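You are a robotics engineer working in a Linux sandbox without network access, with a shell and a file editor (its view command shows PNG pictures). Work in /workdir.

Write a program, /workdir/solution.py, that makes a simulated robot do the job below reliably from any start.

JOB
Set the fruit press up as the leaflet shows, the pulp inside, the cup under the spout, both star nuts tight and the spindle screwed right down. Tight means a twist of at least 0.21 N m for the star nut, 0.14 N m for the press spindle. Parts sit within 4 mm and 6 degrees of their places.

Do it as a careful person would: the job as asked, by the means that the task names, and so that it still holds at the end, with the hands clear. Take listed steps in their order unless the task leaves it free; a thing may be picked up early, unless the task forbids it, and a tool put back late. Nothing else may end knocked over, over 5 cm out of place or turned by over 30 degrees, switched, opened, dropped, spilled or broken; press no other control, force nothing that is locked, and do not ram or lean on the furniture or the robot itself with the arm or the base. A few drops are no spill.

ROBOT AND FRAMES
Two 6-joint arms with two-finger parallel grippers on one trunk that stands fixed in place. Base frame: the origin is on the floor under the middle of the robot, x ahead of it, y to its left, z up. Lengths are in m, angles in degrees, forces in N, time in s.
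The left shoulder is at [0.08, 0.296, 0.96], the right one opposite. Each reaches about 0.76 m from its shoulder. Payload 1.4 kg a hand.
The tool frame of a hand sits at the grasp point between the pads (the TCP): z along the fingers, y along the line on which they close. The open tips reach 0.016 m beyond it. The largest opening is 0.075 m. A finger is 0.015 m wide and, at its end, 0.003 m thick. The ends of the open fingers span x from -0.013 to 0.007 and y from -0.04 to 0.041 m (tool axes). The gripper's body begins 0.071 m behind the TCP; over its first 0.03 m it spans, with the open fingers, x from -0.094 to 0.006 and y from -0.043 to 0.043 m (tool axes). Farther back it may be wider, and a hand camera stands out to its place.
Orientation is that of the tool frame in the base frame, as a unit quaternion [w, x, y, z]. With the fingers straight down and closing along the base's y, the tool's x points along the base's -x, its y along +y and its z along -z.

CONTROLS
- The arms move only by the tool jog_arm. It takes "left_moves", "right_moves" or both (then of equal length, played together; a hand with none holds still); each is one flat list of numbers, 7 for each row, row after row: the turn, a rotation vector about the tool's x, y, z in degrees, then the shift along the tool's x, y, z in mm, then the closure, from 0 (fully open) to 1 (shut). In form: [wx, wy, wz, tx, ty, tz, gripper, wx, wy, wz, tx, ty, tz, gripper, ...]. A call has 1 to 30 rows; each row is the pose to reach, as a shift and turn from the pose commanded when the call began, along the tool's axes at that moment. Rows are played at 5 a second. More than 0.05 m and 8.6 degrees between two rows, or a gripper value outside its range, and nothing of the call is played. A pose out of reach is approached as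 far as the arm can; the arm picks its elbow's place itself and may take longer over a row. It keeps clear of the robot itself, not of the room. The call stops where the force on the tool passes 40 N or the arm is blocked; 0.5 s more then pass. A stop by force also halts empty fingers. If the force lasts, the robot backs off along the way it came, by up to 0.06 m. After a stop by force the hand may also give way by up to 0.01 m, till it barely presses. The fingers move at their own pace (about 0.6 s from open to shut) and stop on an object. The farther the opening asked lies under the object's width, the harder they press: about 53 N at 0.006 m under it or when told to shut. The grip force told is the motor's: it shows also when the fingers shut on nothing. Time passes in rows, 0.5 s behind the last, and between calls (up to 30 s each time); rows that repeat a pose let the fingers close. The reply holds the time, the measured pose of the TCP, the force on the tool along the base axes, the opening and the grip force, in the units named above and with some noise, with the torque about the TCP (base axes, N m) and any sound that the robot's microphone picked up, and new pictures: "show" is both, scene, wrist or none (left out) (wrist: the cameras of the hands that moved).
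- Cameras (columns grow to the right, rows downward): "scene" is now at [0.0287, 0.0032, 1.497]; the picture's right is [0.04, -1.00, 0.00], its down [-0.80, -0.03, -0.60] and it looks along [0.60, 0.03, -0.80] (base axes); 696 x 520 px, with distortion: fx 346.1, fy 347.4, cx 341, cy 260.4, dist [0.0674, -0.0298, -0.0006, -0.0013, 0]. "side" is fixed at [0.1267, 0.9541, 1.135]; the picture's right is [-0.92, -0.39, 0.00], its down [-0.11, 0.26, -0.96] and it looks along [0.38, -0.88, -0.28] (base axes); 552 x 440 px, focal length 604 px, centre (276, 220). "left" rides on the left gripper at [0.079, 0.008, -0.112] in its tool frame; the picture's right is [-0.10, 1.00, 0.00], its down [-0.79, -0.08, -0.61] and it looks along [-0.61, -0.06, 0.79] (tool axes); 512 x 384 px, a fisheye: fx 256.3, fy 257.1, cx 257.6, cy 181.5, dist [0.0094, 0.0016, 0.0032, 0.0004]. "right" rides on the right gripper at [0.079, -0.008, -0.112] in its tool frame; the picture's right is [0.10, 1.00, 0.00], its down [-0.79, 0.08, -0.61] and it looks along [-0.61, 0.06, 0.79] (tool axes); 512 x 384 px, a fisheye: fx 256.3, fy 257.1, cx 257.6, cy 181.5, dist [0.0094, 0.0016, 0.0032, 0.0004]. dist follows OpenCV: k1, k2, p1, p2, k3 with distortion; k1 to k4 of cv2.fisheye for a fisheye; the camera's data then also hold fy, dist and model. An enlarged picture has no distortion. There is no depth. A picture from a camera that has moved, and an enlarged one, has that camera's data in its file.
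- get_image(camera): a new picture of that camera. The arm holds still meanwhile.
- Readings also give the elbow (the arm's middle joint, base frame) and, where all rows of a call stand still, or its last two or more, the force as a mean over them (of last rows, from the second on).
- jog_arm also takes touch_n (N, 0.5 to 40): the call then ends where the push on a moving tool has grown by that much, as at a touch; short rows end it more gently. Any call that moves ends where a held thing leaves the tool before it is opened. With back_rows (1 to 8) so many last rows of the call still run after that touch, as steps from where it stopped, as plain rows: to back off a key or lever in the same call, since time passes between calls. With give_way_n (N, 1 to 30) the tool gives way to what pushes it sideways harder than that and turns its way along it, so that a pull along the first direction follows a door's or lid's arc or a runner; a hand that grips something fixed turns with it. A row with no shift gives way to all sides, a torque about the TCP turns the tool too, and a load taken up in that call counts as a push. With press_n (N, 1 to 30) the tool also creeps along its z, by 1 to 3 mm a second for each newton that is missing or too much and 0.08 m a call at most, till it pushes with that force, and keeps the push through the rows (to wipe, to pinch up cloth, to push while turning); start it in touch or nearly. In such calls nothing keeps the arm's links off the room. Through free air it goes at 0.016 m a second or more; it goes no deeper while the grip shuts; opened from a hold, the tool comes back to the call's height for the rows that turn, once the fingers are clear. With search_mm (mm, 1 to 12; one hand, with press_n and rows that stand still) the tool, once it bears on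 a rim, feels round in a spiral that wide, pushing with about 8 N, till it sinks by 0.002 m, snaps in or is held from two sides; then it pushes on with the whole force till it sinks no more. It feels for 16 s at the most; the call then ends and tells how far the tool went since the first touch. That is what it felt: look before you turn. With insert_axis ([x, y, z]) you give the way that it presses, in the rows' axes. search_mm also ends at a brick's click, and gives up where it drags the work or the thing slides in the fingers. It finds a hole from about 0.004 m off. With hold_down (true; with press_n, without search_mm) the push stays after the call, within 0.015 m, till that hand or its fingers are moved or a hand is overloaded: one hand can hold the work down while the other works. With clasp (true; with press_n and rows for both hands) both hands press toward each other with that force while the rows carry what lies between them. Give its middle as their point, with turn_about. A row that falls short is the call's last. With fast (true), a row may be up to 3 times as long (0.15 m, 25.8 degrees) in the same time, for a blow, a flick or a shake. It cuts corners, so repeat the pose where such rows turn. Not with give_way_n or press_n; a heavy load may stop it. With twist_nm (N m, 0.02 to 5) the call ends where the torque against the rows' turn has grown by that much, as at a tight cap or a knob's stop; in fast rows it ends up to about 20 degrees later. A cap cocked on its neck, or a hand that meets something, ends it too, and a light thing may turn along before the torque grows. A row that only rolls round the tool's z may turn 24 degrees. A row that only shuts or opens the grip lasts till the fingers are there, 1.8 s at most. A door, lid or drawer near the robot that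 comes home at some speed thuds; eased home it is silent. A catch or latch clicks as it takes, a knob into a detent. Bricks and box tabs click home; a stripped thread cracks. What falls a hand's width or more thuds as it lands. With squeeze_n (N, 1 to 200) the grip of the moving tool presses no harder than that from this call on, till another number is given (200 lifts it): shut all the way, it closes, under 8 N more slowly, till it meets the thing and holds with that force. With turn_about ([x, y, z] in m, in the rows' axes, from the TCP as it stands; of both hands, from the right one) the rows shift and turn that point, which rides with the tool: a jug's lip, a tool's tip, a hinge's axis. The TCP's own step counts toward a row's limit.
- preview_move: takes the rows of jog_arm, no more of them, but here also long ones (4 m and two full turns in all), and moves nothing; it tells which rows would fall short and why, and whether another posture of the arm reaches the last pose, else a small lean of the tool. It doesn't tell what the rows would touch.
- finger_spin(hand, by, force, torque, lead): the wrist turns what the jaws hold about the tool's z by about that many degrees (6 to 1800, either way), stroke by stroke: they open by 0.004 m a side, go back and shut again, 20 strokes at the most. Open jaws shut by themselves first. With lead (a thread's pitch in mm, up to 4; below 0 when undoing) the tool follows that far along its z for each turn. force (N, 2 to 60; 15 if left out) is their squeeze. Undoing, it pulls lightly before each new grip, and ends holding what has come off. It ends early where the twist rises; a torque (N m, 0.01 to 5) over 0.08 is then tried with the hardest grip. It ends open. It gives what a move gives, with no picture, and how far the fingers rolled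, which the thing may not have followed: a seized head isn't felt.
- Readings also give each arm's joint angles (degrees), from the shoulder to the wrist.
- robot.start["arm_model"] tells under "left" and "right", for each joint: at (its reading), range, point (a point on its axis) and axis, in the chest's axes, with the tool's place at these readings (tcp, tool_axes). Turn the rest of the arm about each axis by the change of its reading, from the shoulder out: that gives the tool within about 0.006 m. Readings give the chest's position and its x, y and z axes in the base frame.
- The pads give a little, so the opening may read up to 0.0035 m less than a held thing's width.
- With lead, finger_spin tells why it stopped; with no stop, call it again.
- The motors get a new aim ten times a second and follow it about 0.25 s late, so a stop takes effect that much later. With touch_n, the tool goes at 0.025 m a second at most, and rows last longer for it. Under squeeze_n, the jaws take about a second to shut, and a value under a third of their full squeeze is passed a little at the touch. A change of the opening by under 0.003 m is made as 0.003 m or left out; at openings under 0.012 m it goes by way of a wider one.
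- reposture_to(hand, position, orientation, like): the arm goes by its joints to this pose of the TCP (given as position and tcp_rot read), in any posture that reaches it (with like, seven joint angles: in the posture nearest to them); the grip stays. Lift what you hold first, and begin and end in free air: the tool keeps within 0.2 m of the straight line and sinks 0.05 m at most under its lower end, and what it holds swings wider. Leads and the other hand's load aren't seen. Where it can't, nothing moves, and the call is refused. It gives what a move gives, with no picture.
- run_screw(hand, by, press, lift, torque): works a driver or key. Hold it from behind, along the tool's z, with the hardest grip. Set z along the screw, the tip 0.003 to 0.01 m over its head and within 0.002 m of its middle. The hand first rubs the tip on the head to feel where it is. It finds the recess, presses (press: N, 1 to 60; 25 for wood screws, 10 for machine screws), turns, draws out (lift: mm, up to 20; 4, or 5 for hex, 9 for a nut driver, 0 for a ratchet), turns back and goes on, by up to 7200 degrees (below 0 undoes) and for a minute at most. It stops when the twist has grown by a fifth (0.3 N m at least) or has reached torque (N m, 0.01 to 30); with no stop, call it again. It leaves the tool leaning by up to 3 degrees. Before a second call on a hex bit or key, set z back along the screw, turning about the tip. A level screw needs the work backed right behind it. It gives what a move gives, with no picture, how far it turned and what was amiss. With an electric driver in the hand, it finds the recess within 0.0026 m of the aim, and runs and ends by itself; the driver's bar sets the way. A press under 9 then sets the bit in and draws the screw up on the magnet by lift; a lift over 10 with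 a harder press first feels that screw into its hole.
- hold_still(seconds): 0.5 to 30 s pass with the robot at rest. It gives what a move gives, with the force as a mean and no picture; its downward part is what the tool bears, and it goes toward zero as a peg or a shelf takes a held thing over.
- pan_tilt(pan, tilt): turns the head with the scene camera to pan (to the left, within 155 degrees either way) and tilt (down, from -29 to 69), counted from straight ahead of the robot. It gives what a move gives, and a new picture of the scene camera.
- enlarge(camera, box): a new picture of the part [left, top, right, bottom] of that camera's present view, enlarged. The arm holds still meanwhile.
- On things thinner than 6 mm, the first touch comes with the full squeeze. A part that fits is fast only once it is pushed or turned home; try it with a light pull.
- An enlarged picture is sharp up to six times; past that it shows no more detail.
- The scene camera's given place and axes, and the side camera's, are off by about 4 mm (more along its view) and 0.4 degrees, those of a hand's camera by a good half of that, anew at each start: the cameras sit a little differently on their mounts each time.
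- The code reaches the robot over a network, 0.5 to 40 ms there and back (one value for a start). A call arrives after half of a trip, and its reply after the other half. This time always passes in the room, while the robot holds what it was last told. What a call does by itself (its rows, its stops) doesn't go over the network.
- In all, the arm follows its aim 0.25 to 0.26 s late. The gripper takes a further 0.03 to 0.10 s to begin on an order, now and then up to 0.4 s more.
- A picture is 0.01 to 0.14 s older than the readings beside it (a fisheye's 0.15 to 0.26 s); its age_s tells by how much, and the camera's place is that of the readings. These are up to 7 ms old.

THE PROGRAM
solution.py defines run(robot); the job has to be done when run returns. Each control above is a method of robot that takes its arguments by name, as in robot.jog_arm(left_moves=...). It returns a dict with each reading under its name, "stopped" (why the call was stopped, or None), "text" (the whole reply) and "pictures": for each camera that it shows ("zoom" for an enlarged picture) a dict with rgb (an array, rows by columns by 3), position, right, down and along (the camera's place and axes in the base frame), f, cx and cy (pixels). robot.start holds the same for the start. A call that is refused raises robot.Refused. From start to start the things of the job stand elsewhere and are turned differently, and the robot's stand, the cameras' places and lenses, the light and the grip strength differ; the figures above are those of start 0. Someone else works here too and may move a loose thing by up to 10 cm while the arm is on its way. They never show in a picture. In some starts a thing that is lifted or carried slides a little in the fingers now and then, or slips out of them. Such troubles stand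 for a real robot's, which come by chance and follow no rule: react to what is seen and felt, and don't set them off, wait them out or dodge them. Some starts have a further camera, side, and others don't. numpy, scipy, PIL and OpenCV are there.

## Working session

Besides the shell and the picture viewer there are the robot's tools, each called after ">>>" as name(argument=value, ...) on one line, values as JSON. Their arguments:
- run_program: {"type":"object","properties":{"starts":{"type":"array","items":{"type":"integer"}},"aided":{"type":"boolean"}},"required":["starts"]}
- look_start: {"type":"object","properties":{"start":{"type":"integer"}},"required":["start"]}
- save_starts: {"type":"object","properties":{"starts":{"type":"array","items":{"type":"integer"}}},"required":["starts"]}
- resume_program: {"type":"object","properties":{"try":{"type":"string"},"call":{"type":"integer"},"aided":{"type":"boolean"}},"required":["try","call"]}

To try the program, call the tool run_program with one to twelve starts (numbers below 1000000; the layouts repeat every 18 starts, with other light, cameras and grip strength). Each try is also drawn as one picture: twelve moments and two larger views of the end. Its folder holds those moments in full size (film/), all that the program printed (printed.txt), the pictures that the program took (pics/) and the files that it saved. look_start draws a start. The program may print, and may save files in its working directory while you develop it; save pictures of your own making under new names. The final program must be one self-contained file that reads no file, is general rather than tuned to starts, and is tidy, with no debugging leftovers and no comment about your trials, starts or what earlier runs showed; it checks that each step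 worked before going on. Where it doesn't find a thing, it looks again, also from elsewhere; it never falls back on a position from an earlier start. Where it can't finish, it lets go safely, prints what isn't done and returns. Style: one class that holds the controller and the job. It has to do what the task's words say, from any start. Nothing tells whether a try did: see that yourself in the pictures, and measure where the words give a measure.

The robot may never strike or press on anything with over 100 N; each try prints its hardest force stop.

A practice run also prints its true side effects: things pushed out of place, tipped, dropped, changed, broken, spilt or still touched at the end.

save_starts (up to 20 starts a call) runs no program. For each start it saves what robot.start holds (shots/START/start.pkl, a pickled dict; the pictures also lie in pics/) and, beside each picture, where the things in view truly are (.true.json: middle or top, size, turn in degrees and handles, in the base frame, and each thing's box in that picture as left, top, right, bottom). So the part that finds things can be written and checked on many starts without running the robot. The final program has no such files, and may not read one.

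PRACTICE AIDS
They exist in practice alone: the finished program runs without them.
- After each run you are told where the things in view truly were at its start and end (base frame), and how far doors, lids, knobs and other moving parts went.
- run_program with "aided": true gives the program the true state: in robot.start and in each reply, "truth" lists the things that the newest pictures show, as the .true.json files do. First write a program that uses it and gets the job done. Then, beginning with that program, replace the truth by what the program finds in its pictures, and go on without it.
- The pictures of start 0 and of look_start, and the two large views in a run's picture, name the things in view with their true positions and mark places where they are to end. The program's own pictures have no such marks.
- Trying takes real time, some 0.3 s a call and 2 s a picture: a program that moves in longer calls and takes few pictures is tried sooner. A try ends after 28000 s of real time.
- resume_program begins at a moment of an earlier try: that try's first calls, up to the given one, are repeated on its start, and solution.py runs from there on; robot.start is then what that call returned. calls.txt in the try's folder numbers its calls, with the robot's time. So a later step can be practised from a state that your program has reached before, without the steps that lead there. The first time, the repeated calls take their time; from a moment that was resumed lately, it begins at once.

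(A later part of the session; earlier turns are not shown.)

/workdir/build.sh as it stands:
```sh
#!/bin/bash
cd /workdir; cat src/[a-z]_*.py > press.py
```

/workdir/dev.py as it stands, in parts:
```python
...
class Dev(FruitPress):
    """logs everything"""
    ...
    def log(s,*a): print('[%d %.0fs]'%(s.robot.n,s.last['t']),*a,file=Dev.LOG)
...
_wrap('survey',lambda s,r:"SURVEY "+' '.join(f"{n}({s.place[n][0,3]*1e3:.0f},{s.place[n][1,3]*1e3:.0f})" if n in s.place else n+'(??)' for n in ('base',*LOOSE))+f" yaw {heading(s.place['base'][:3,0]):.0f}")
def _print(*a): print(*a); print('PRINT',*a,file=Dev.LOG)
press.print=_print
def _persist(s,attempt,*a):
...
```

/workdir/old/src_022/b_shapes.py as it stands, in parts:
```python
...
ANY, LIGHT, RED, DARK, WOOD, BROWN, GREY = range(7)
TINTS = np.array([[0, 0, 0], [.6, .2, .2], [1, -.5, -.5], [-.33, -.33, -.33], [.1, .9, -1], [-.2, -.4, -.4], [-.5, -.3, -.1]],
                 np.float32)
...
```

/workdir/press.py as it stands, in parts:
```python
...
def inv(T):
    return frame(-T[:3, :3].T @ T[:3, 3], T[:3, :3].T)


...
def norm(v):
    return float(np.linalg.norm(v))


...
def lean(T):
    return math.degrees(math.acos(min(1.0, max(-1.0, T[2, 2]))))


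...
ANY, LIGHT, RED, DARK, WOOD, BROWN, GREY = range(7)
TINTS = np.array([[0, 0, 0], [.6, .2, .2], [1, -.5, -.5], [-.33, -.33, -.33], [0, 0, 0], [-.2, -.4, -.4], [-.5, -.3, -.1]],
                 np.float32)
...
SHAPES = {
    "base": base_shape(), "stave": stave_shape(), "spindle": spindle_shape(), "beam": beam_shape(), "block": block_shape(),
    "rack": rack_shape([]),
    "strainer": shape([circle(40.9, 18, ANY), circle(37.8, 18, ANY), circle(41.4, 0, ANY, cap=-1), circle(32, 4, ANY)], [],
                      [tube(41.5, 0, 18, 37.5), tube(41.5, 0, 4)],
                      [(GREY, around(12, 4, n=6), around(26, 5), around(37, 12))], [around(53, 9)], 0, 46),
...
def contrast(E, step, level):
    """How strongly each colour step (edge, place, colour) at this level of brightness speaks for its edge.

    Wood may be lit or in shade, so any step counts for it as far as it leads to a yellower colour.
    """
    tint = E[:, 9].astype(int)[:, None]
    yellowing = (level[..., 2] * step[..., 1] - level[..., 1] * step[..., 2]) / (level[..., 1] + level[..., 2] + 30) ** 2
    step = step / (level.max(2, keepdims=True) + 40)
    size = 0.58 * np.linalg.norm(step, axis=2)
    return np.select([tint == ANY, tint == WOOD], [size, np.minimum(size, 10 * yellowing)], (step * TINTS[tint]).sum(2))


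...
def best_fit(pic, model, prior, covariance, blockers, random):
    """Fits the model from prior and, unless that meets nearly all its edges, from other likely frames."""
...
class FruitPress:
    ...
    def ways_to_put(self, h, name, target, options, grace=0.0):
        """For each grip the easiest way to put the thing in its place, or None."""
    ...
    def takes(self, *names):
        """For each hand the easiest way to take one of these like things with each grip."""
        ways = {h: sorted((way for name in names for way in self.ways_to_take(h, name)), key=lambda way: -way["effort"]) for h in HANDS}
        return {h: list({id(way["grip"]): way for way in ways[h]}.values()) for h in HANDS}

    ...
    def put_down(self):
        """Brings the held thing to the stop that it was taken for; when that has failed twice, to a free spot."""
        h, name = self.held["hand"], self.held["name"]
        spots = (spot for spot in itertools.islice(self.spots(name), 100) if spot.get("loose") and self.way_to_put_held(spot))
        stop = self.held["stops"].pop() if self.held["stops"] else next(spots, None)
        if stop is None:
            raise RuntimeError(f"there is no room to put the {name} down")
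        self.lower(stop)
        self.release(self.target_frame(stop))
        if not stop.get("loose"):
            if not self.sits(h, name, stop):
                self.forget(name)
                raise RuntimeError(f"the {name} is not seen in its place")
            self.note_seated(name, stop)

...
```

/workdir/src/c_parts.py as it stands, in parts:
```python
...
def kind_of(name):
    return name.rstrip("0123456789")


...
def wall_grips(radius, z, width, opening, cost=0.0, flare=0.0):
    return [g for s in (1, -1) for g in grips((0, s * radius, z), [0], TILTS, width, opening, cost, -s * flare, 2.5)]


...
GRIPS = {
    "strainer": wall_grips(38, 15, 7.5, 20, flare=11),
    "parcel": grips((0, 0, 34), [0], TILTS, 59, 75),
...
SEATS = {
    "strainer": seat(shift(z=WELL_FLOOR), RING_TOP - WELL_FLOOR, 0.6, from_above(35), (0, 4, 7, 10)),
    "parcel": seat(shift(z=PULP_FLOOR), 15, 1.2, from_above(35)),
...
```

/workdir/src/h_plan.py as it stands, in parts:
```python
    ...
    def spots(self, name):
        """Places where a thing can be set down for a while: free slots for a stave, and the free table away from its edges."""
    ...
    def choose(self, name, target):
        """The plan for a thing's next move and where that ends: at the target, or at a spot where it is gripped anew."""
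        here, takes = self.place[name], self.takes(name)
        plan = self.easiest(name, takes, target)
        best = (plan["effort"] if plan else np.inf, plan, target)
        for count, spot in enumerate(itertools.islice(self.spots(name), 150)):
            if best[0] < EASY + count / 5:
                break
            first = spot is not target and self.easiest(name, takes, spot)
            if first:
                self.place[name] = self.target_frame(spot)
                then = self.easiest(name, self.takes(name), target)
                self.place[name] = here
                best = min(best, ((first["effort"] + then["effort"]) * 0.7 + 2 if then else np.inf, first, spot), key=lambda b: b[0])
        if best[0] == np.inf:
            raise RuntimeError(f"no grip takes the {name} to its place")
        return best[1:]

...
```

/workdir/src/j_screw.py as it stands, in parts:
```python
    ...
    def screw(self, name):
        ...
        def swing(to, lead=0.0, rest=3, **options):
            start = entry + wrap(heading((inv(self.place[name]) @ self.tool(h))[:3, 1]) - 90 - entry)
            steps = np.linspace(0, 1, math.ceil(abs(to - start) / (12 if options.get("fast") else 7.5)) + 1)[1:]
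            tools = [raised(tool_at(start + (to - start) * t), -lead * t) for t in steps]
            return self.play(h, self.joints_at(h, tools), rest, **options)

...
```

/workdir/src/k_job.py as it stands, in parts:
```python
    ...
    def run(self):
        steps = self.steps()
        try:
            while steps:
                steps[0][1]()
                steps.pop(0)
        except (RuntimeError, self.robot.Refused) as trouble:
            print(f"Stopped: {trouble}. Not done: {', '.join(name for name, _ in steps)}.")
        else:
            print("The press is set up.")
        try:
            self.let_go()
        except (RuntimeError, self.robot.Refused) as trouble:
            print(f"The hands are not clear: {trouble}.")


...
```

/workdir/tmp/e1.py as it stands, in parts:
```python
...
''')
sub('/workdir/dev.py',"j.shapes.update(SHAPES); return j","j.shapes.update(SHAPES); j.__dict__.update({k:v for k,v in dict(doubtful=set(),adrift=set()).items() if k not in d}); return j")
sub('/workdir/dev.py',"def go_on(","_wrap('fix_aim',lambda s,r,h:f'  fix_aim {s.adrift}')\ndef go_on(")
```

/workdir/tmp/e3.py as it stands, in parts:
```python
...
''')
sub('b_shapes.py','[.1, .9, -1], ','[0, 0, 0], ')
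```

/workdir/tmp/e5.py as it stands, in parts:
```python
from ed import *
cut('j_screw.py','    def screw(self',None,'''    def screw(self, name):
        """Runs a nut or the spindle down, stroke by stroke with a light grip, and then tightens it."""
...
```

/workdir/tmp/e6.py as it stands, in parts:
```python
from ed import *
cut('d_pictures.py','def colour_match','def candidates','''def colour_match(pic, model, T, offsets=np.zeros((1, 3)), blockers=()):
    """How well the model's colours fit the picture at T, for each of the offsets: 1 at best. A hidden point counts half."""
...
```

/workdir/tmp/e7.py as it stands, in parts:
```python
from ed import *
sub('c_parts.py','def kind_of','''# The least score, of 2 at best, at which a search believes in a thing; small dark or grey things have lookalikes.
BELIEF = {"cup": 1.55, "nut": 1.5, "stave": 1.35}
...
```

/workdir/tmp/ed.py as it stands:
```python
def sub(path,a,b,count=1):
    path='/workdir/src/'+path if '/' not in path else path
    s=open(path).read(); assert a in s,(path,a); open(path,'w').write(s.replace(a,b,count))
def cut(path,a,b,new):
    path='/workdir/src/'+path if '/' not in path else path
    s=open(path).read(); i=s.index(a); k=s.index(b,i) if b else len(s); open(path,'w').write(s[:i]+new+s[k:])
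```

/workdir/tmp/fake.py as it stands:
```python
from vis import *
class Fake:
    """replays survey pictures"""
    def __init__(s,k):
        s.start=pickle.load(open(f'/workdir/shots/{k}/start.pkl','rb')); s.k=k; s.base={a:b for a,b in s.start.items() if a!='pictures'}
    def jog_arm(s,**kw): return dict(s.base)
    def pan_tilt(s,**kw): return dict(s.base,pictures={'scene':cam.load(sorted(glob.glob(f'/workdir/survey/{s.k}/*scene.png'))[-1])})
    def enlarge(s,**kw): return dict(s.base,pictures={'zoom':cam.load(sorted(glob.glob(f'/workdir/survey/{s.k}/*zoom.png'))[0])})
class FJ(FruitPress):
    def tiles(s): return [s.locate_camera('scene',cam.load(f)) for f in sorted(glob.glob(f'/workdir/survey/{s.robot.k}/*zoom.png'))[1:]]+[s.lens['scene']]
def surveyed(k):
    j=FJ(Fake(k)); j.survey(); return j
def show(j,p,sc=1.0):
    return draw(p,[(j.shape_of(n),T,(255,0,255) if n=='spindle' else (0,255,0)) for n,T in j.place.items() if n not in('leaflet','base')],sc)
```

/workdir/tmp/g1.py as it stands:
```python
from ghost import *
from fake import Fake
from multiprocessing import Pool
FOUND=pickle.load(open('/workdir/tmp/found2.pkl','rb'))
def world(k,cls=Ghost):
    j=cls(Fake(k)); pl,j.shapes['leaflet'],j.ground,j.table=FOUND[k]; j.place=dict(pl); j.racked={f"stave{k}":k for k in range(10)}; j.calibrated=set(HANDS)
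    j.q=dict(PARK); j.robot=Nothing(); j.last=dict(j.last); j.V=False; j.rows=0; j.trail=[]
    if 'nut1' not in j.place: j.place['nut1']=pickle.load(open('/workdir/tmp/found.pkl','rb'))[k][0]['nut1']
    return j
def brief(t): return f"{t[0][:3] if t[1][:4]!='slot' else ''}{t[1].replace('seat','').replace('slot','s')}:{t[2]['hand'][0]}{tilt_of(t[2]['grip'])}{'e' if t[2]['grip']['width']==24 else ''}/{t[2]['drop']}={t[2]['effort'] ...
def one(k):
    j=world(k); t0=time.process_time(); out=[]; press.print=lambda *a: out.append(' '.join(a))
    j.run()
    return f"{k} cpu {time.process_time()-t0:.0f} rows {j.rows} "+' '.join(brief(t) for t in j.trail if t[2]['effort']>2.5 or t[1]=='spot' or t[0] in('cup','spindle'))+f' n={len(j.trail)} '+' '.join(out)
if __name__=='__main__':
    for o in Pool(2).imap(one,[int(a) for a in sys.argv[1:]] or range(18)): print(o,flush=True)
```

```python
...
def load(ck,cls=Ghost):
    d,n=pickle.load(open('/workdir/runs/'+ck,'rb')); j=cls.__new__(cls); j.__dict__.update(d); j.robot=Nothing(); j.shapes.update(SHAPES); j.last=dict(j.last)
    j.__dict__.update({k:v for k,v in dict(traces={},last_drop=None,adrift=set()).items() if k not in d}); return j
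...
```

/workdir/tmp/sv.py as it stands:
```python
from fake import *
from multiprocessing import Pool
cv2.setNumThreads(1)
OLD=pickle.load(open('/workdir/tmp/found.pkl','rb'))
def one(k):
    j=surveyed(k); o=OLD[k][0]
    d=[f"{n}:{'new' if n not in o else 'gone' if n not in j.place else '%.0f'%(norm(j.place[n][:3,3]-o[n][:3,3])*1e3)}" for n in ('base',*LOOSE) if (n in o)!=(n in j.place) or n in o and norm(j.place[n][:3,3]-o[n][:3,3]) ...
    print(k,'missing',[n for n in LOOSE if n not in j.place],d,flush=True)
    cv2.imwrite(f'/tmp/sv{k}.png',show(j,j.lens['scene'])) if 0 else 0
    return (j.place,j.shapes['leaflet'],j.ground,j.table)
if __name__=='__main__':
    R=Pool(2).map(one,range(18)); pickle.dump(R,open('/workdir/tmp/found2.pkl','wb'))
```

```bash
cd /workdir/tmp; cat > t5.py <<'EOF'
from g1 import *
j=world(1)
for fl in (0,6,11):
  for z,op,r in ((15,20,38),(17,20,38.5),(17,16,38.5),(19,16,39)):
    G=wall_grips(r,z,7.5,op,flare=fl); GRIPS['strainer']=G
    tk=j.takes('strainer'); out=f"flare {fl} z {z} op {op} takes {[len(v) for v in tk.values()]}"
    for d in (7,10,12,13.5):
        P=j.ways_to_put('right','strainer',dict(SEATS['strainer'],drops=(d,)),G); out+=' | %g: %.1f'%(d,min([p['effort'] for p in P if p]+[99]))
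    print(out)
EOF
timeout 500 python t5.py; cat strfit.py | head -40
```

```text
flare 0 z 15 op 20 takes [1, 28] | 7: 99.0 | 10: 3.5 | 12: 1.3 | 13.5: 1.2
flare 0 z 17 op 20 takes [1, 28] | 7: 99.0 | 10: 1.1 | 12: 1.0 | 13.5: 1.1
flare 0 z 17 op 16 takes [1, 28] | 7: 99.0 | 10: 1.1 | 12: 1.0 | 13.5: 1.1
flare 0 z 19 op 16 takes [1, 28] | 7: 1.3 | 10: 0.9 | 12: 1.0 | 13.5: 1.0
flare 6 z 15 op 20 takes [1, 28] | 7: 99.0 | 10: 99.0 | 12: 1.7 | 13.5: 1.3
flare 6 z 17 op 20 takes [1, 28] | 7: 99.0 | 10: 1.6 | 12: 1.1 | 13.5: 1.1
flare 6 z 17 op 16 takes [1, 28] | 7: 99.0 | 10: 1.5 | 12: 1.1 | 13.5: 1.1
flare 6 z 19 op 16 takes [1, 28] | 7: 3.0 | 10: 1.0 | 12: 1.0 | 13.5: 1.1
flare 11 z 15 op 20 takes [3, 28] | 7: 99.0 | 10: 99.0 | 12: 4.4 | 13.5: 1.5
flare 11 z 17 op 20 takes [3, 28] | 7: 99.0 | 10: 4.3 | 12: 1.3 | 13.5: 1.2
flare 11 z 17 op 16 takes [3, 28] | 7: 99.0 | 10: 2.3 | 12: 1.2 | 13.5: 1.2
flare 11 z 19 op 16 takes [3, 28] | 7: 99.0 | 10: 1.1 | 12: 1.0 | 13.5: 1.1
import sys; sys.path.insert(0,'/workdir/tmp')
from rz import *
import time
S=[s for s in loadall('strainer','0[12][92]_start*') if s['prior'][2,3]>.8]
first={}
for s in S: first.setdefault(s['f'].split('/')[3],s)
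S=list(first.values())
def st(t1,t2): return shape([circle(40.9, 18, t1), circle(37.8, 18, t2,(1,0)), circle(41.4, 0, ANY, cap=-1), circle(32, 4, ANY)], [],[tube(41.5, 0, 18, 37.5), tube(41.5, 0, 4)])
for t1,t2 in ((ANY,ANY),(LIGHT,LIGHT),(LIGHT,ANY)):
    m=st(t1,t2); ims=[]; print(t1,t2)
    for s in S:
        tool=s['bl'][-1][1]; cov=doubt((1.5,1,1.5),(6,5,1.5),tool,s['prior'][:3,3]-apply(tool,PAD*MM))
        F=[best_fit(s['pic'],m,s['prior'],cov,s['bl'],np.random.default_rng(k)) for k in range(4)]; T,sh,_=max(F,key=lambda f:f[1])
        side=np.sign(apply(inv(tool),s['prior'][:3,3])[1]); d=np.degrees(tool[:3,:3].T@gap_to(s['prior'],T)[3:])
        print('  ',s['f'][14:25],np.round([f[1] for f in F],2),'side',side,d,'pad',apply(inv(tool)@T@inv(s['prior'])@tool,PAD*MM)*1e3-PAD); ims.append(tile(s['pic'],m,T,s['bl'],240))
mont(ims,5)
```

```bash
cd /workdir/tmp; python - <<'EOF'
from ed import *
sub('c_parts.py','wall_grips(38, 15, 7.5, 20, flare=11)','wall_grips(38.3, 16.5, 7.5, 18, flare=10)')
sub('c_parts.py','(0, 4, 7, 10))','(10, 12.5))')
sub('h_plan.py','itertools.islice(self.spots(name), 150)','itertools.islice(self.spots(name), 100)')
EOF
../build.sh; time timeout 570 python g1.py 0 1 2 3 5 9 11 12
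```

```text
0 cpu 99 rows 3252 s9:l54e/11=3.0 bea:l54e/0=2.8 spi:l96/0=1.8 n=18 Stopped: no grip takes the cup to its place. Not done: the cup.
1 cpu 52 rows 3270 spi:l42/0=0.8 cup:r36/0=1.9 n=19 The press is set up.
2 cpu 44 rows 3546 s4:r54e/11=3.4 s5:r54e/11=3.5 s6:l30/11=2.8 spi:l96/0=1.7 cup:r24/0=0.6 n=19 The press is set up.
3 cpu 48 rows 3437 spi:l90/0=3.3 cup:r24/0=0.7 n=19 The press is set up.
5 cpu 52 rows 3391 spi:l90/0=4.2 cup:r18/0=0.7 n=19 The press is set up.
9 cpu 46 rows 3563 s4:l54e/11=3.3 spi:l24/0=2.3 cup:r48/0=0.7 n=19 The press is set up.multiprocessing.pool.RemoteTraceback: 
"""
Traceback (most recent call last):
  File "/workdir/tmp/g1.py", line 13, in one
    j.run()
    ~~~~~^^
  File "/workdir/press.py", line 1900, in run
    steps[0][1]()
    ~~~~~~~~~~~^^
  File "/workdir/tmp/ghost.py", line 31, in persist
    if attempt(*a): return
       ~~~~~~~^^^^
  File "/workdir/press.py", line 1856, in advance
    self.screw(name)
    ~~~~~~~~~~^^^^^^
  File "/workdir/press.py", line 1795, in screw
    swing(first, fast=True)
    ~~~~~^^^^^^^^^^^^^^^^^^
  File "/workdir/press.py", line 1771, in swing
    return self.play(h, self.joints_at(h, tools), rest, **options)
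                        ~~~~~~~~~~~~~~^^^^^^^^^^
  File "/workdir/press.py", line 915, in joints_at
    return joints_for(self.shoulder[h], inv(self.stand(h)) @ np.asarray(T))
                                        ~~~~~~~~~~~~~~~~~~~^~~~~~~~~~~~~~~
ValueError: matmul: Input operand 1 has a mismatch in its core dimension 0, with gufunc signature (n?,k),(k,m?)->(n?,m?) (size 0 is different from 4)
"""

The above exception was the direct cause of the following exception:

Traceback (most recent call last):
  File "/workdir/tmp/g1.py", line 16, in <module>
    for o in Pool(2).imap(one,[int(a) for a in sys.argv[1:]] or range(18)): print(o,flush=True)
             ~~~~~~~~~~~~^^^^^^^^^^^^^^^^^^^^^^^^^^^^^^^^^^^^^^^^^^^^^^^^^
ValueError: matmul: Input operand 1 has a mismatch in its core dimension 0, with gufunc signature (n?,k),(k,m?)->(n?,m?) (size 0 is different from 4)

real	3m19.990s
user	6m34.952s
sys	0m1.820s
```

```bash
cd /workdir/tmp; python - <<'EOF'
from ed import *
sub('j_screw.py','math.ceil(abs(to - start) / (12 if options.get("fast") else 7.5)) + 1)[1:]','int(abs(to - start) / (12.1 if options.get("fast") else 7.6)) + 2)[1:]')
sub('k_job.py','except (RuntimeError, self.robot.Refused) as trouble','except Exception as trouble',2)
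sub('/workdir/dev.py',"def _print(*a): print(*a); print('PRINT',*a,file=Dev.LOG)","def _print(*a):\n    print(*a); e=sys.exc_info()[1]; print('PRINT',*a,traceback.format_exc()[-900:] if e and not isinstance(e,RuntimeError) else '',file=Dev.LOG)")
EOF
../build.sh; cat > w1.py <<'EOF'
import sys,glob,re; sys.path.insert(0,'/workdir')
from dev import *
from multiprocessing import Pool
new=press.contrast
def old(E,step,level):
    tint=E[:,9].astype(int)[:,None]; T=TINTS.copy(); T[WOOD]=[.1,.9,-1]
    step=step/(level.max(2,keepdims=True)+40); size=.58*np.linalg.norm(step,axis=2)
    return np.where(tint==ANY,size,(step*T[tint]).sum(2))
def both(E,s,l): return np.maximum(old(E,s,l),new(E,s,l))
def mean(E,s,l): return (old(E,s,l)+new(E,s,l))/2
fs=[]
for d in sorted(glob.glob('/workdir/runs/022_start*')):
    for m in re.finditer(r'\[(\d+) \d+s\] SITS (stave\d|plate|beam)',open(d+'/log.txt').read()):
        f=f'{d}/fit/{int(m[1]):04d}_{m[2]}.pkl'
        if os.path.exists(f): fs.append(f)
def one(f):
    pic,tag,model,(prior,cov),T,bl=pickle.load(open(f,'rb')); out=[]
    for c in (old,new,both,mean):
        press.contrast=c; T,sh,_=best_fit(pic,SHAPES[kind_of(tag)],prior,cov,bl,np.random.default_rng(0)); out.append([sh,*(inv(prior)@T)[:3,3]*1e3,lean(inv(prior)@T)])
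    return kind_of(tag),out
if __name__=='__main__':
    R=Pool(2).map(one,fs)
    for k in ('stave','plate','beam'):
        A=np.array([o for n,o in R if n==k]); print(k,len(A))
        for i,n in enumerate(('old','new','both','mean')): print('  ',n,'share q',np.quantile(A[:,i,0],[.03,.1,.5]),'mean',A[:,i,1:].mean(0),'rms',np.sqrt((A[:,i,1:]**2).mean(0)))
EOF
time timeout 500 python w1.py
```

```text
stave 65
   old share q [0.35 0.62 0.78] mean [-0.05  0.12 -0.02  0.61] rms [0.28 0.55 0.94 0.68]
   new share q [0.57 0.66 0.76] mean [-0.06 -0.11  0.14  0.53] rms [0.28 0.74 1.16 0.64]
   both share q [0.6  0.69 0.82] mean [-0.03 -0.07  0.18  0.53] rms [0.3  0.65 1.19 0.63]
   mean share q [0.57 0.64 0.77] mean [-0.02 -0.08  0.02  0.51] rms [0.3  0.69 1.1  0.62]
plate 5
   old share q [0.75 0.75 0.76] mean [1.28 0.23 0.81 0.9 ] rms [1.35 0.54 0.86 1.02]
   new share q [0.73 0.73 0.77] mean [1.33 0.12 1.07 1.31] rms [1.43 0.41 1.1  1.34]
   both share q [0.78 0.79 0.81] mean [1.45 0.39 1.   0.91] rms [1.55 0.6  1.03 1.  ]
   mean share q [0.7  0.71 0.75] mean [1.31 0.13 1.02 1.25] rms [1.39 0.39 1.06 1.29]
beam 5
   old share q [0.76 0.78 0.86] mean [ 0.02 -0.19 -0.34  0.26] rms [0.46 0.41 0.38 0.27]
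   new share q [0.74 0.75 0.77] mean [-0.02 -0.16 -0.42  0.3 ] rms [0.4  0.39 0.44 0.33]
   both share q [0.76 0.78 0.85] mean [ 0.01 -0.19 -0.41  0.24] rms [0.45 0.41 0.44 0.24]
   mean share q [0.75 0.77 0.83] mean [-0.02 -0.17 -0.38  0.33] rms [0.4  0.39 0.4  0.34]
real	0m16.251s
user	0m31.090s
sys	0m0.428s
```

```bash
cd /workdir/tmp; python - <<'EOF'
from ed import *
sub('b_shapes.py','[-.33, -.33, -.33], [0, 0, 0],','[-.33, -.33, -.33], [.1, .9, -1],')
sub('d_pictures.py','''    size = 0.58 * np.linalg.norm(step, axis=2)
    return np.select([tint == ANY, tint == WOOD], [size, np.minimum(size, 10 * yellowing)], (step * TINTS[tint]).sum(2))
''','''    size, toward = 0.58 * np.linalg.norm(step, axis=2), (step * TINTS[tint]).sum(2)
    return np.select([tint == ANY, tint == WOOD], [size, np.maximum(toward, np.minimum(size, 10 * yellowing))], toward)
''')
sub('d_pictures.py','so any step counts for it as far','so any step also counts for it as far')
EOF
../build.sh; time timeout 570 python g1.py 11 12; cd ..; cat solution.py; python -m pyflakes press.py 2>&1 | head
```

```text
11 cpu 55 rows 3298 spi:l90/0=4.2 cup:r54/0=1.1 n=19 The press is set up.
12 cpu 55 rows 3555 spi:l66/0=1.1 cup:r24/0=0.7 n=19 The press is set up.
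import sys; sys.path.insert(0,'/workdir')
from dev import *
def run(robot): go_on(boot(robot,Dev,None,9000))
python3.13: No module named pyflakes
real	0m56.680s
user	1m50.405s
sys	0m0.341s
```

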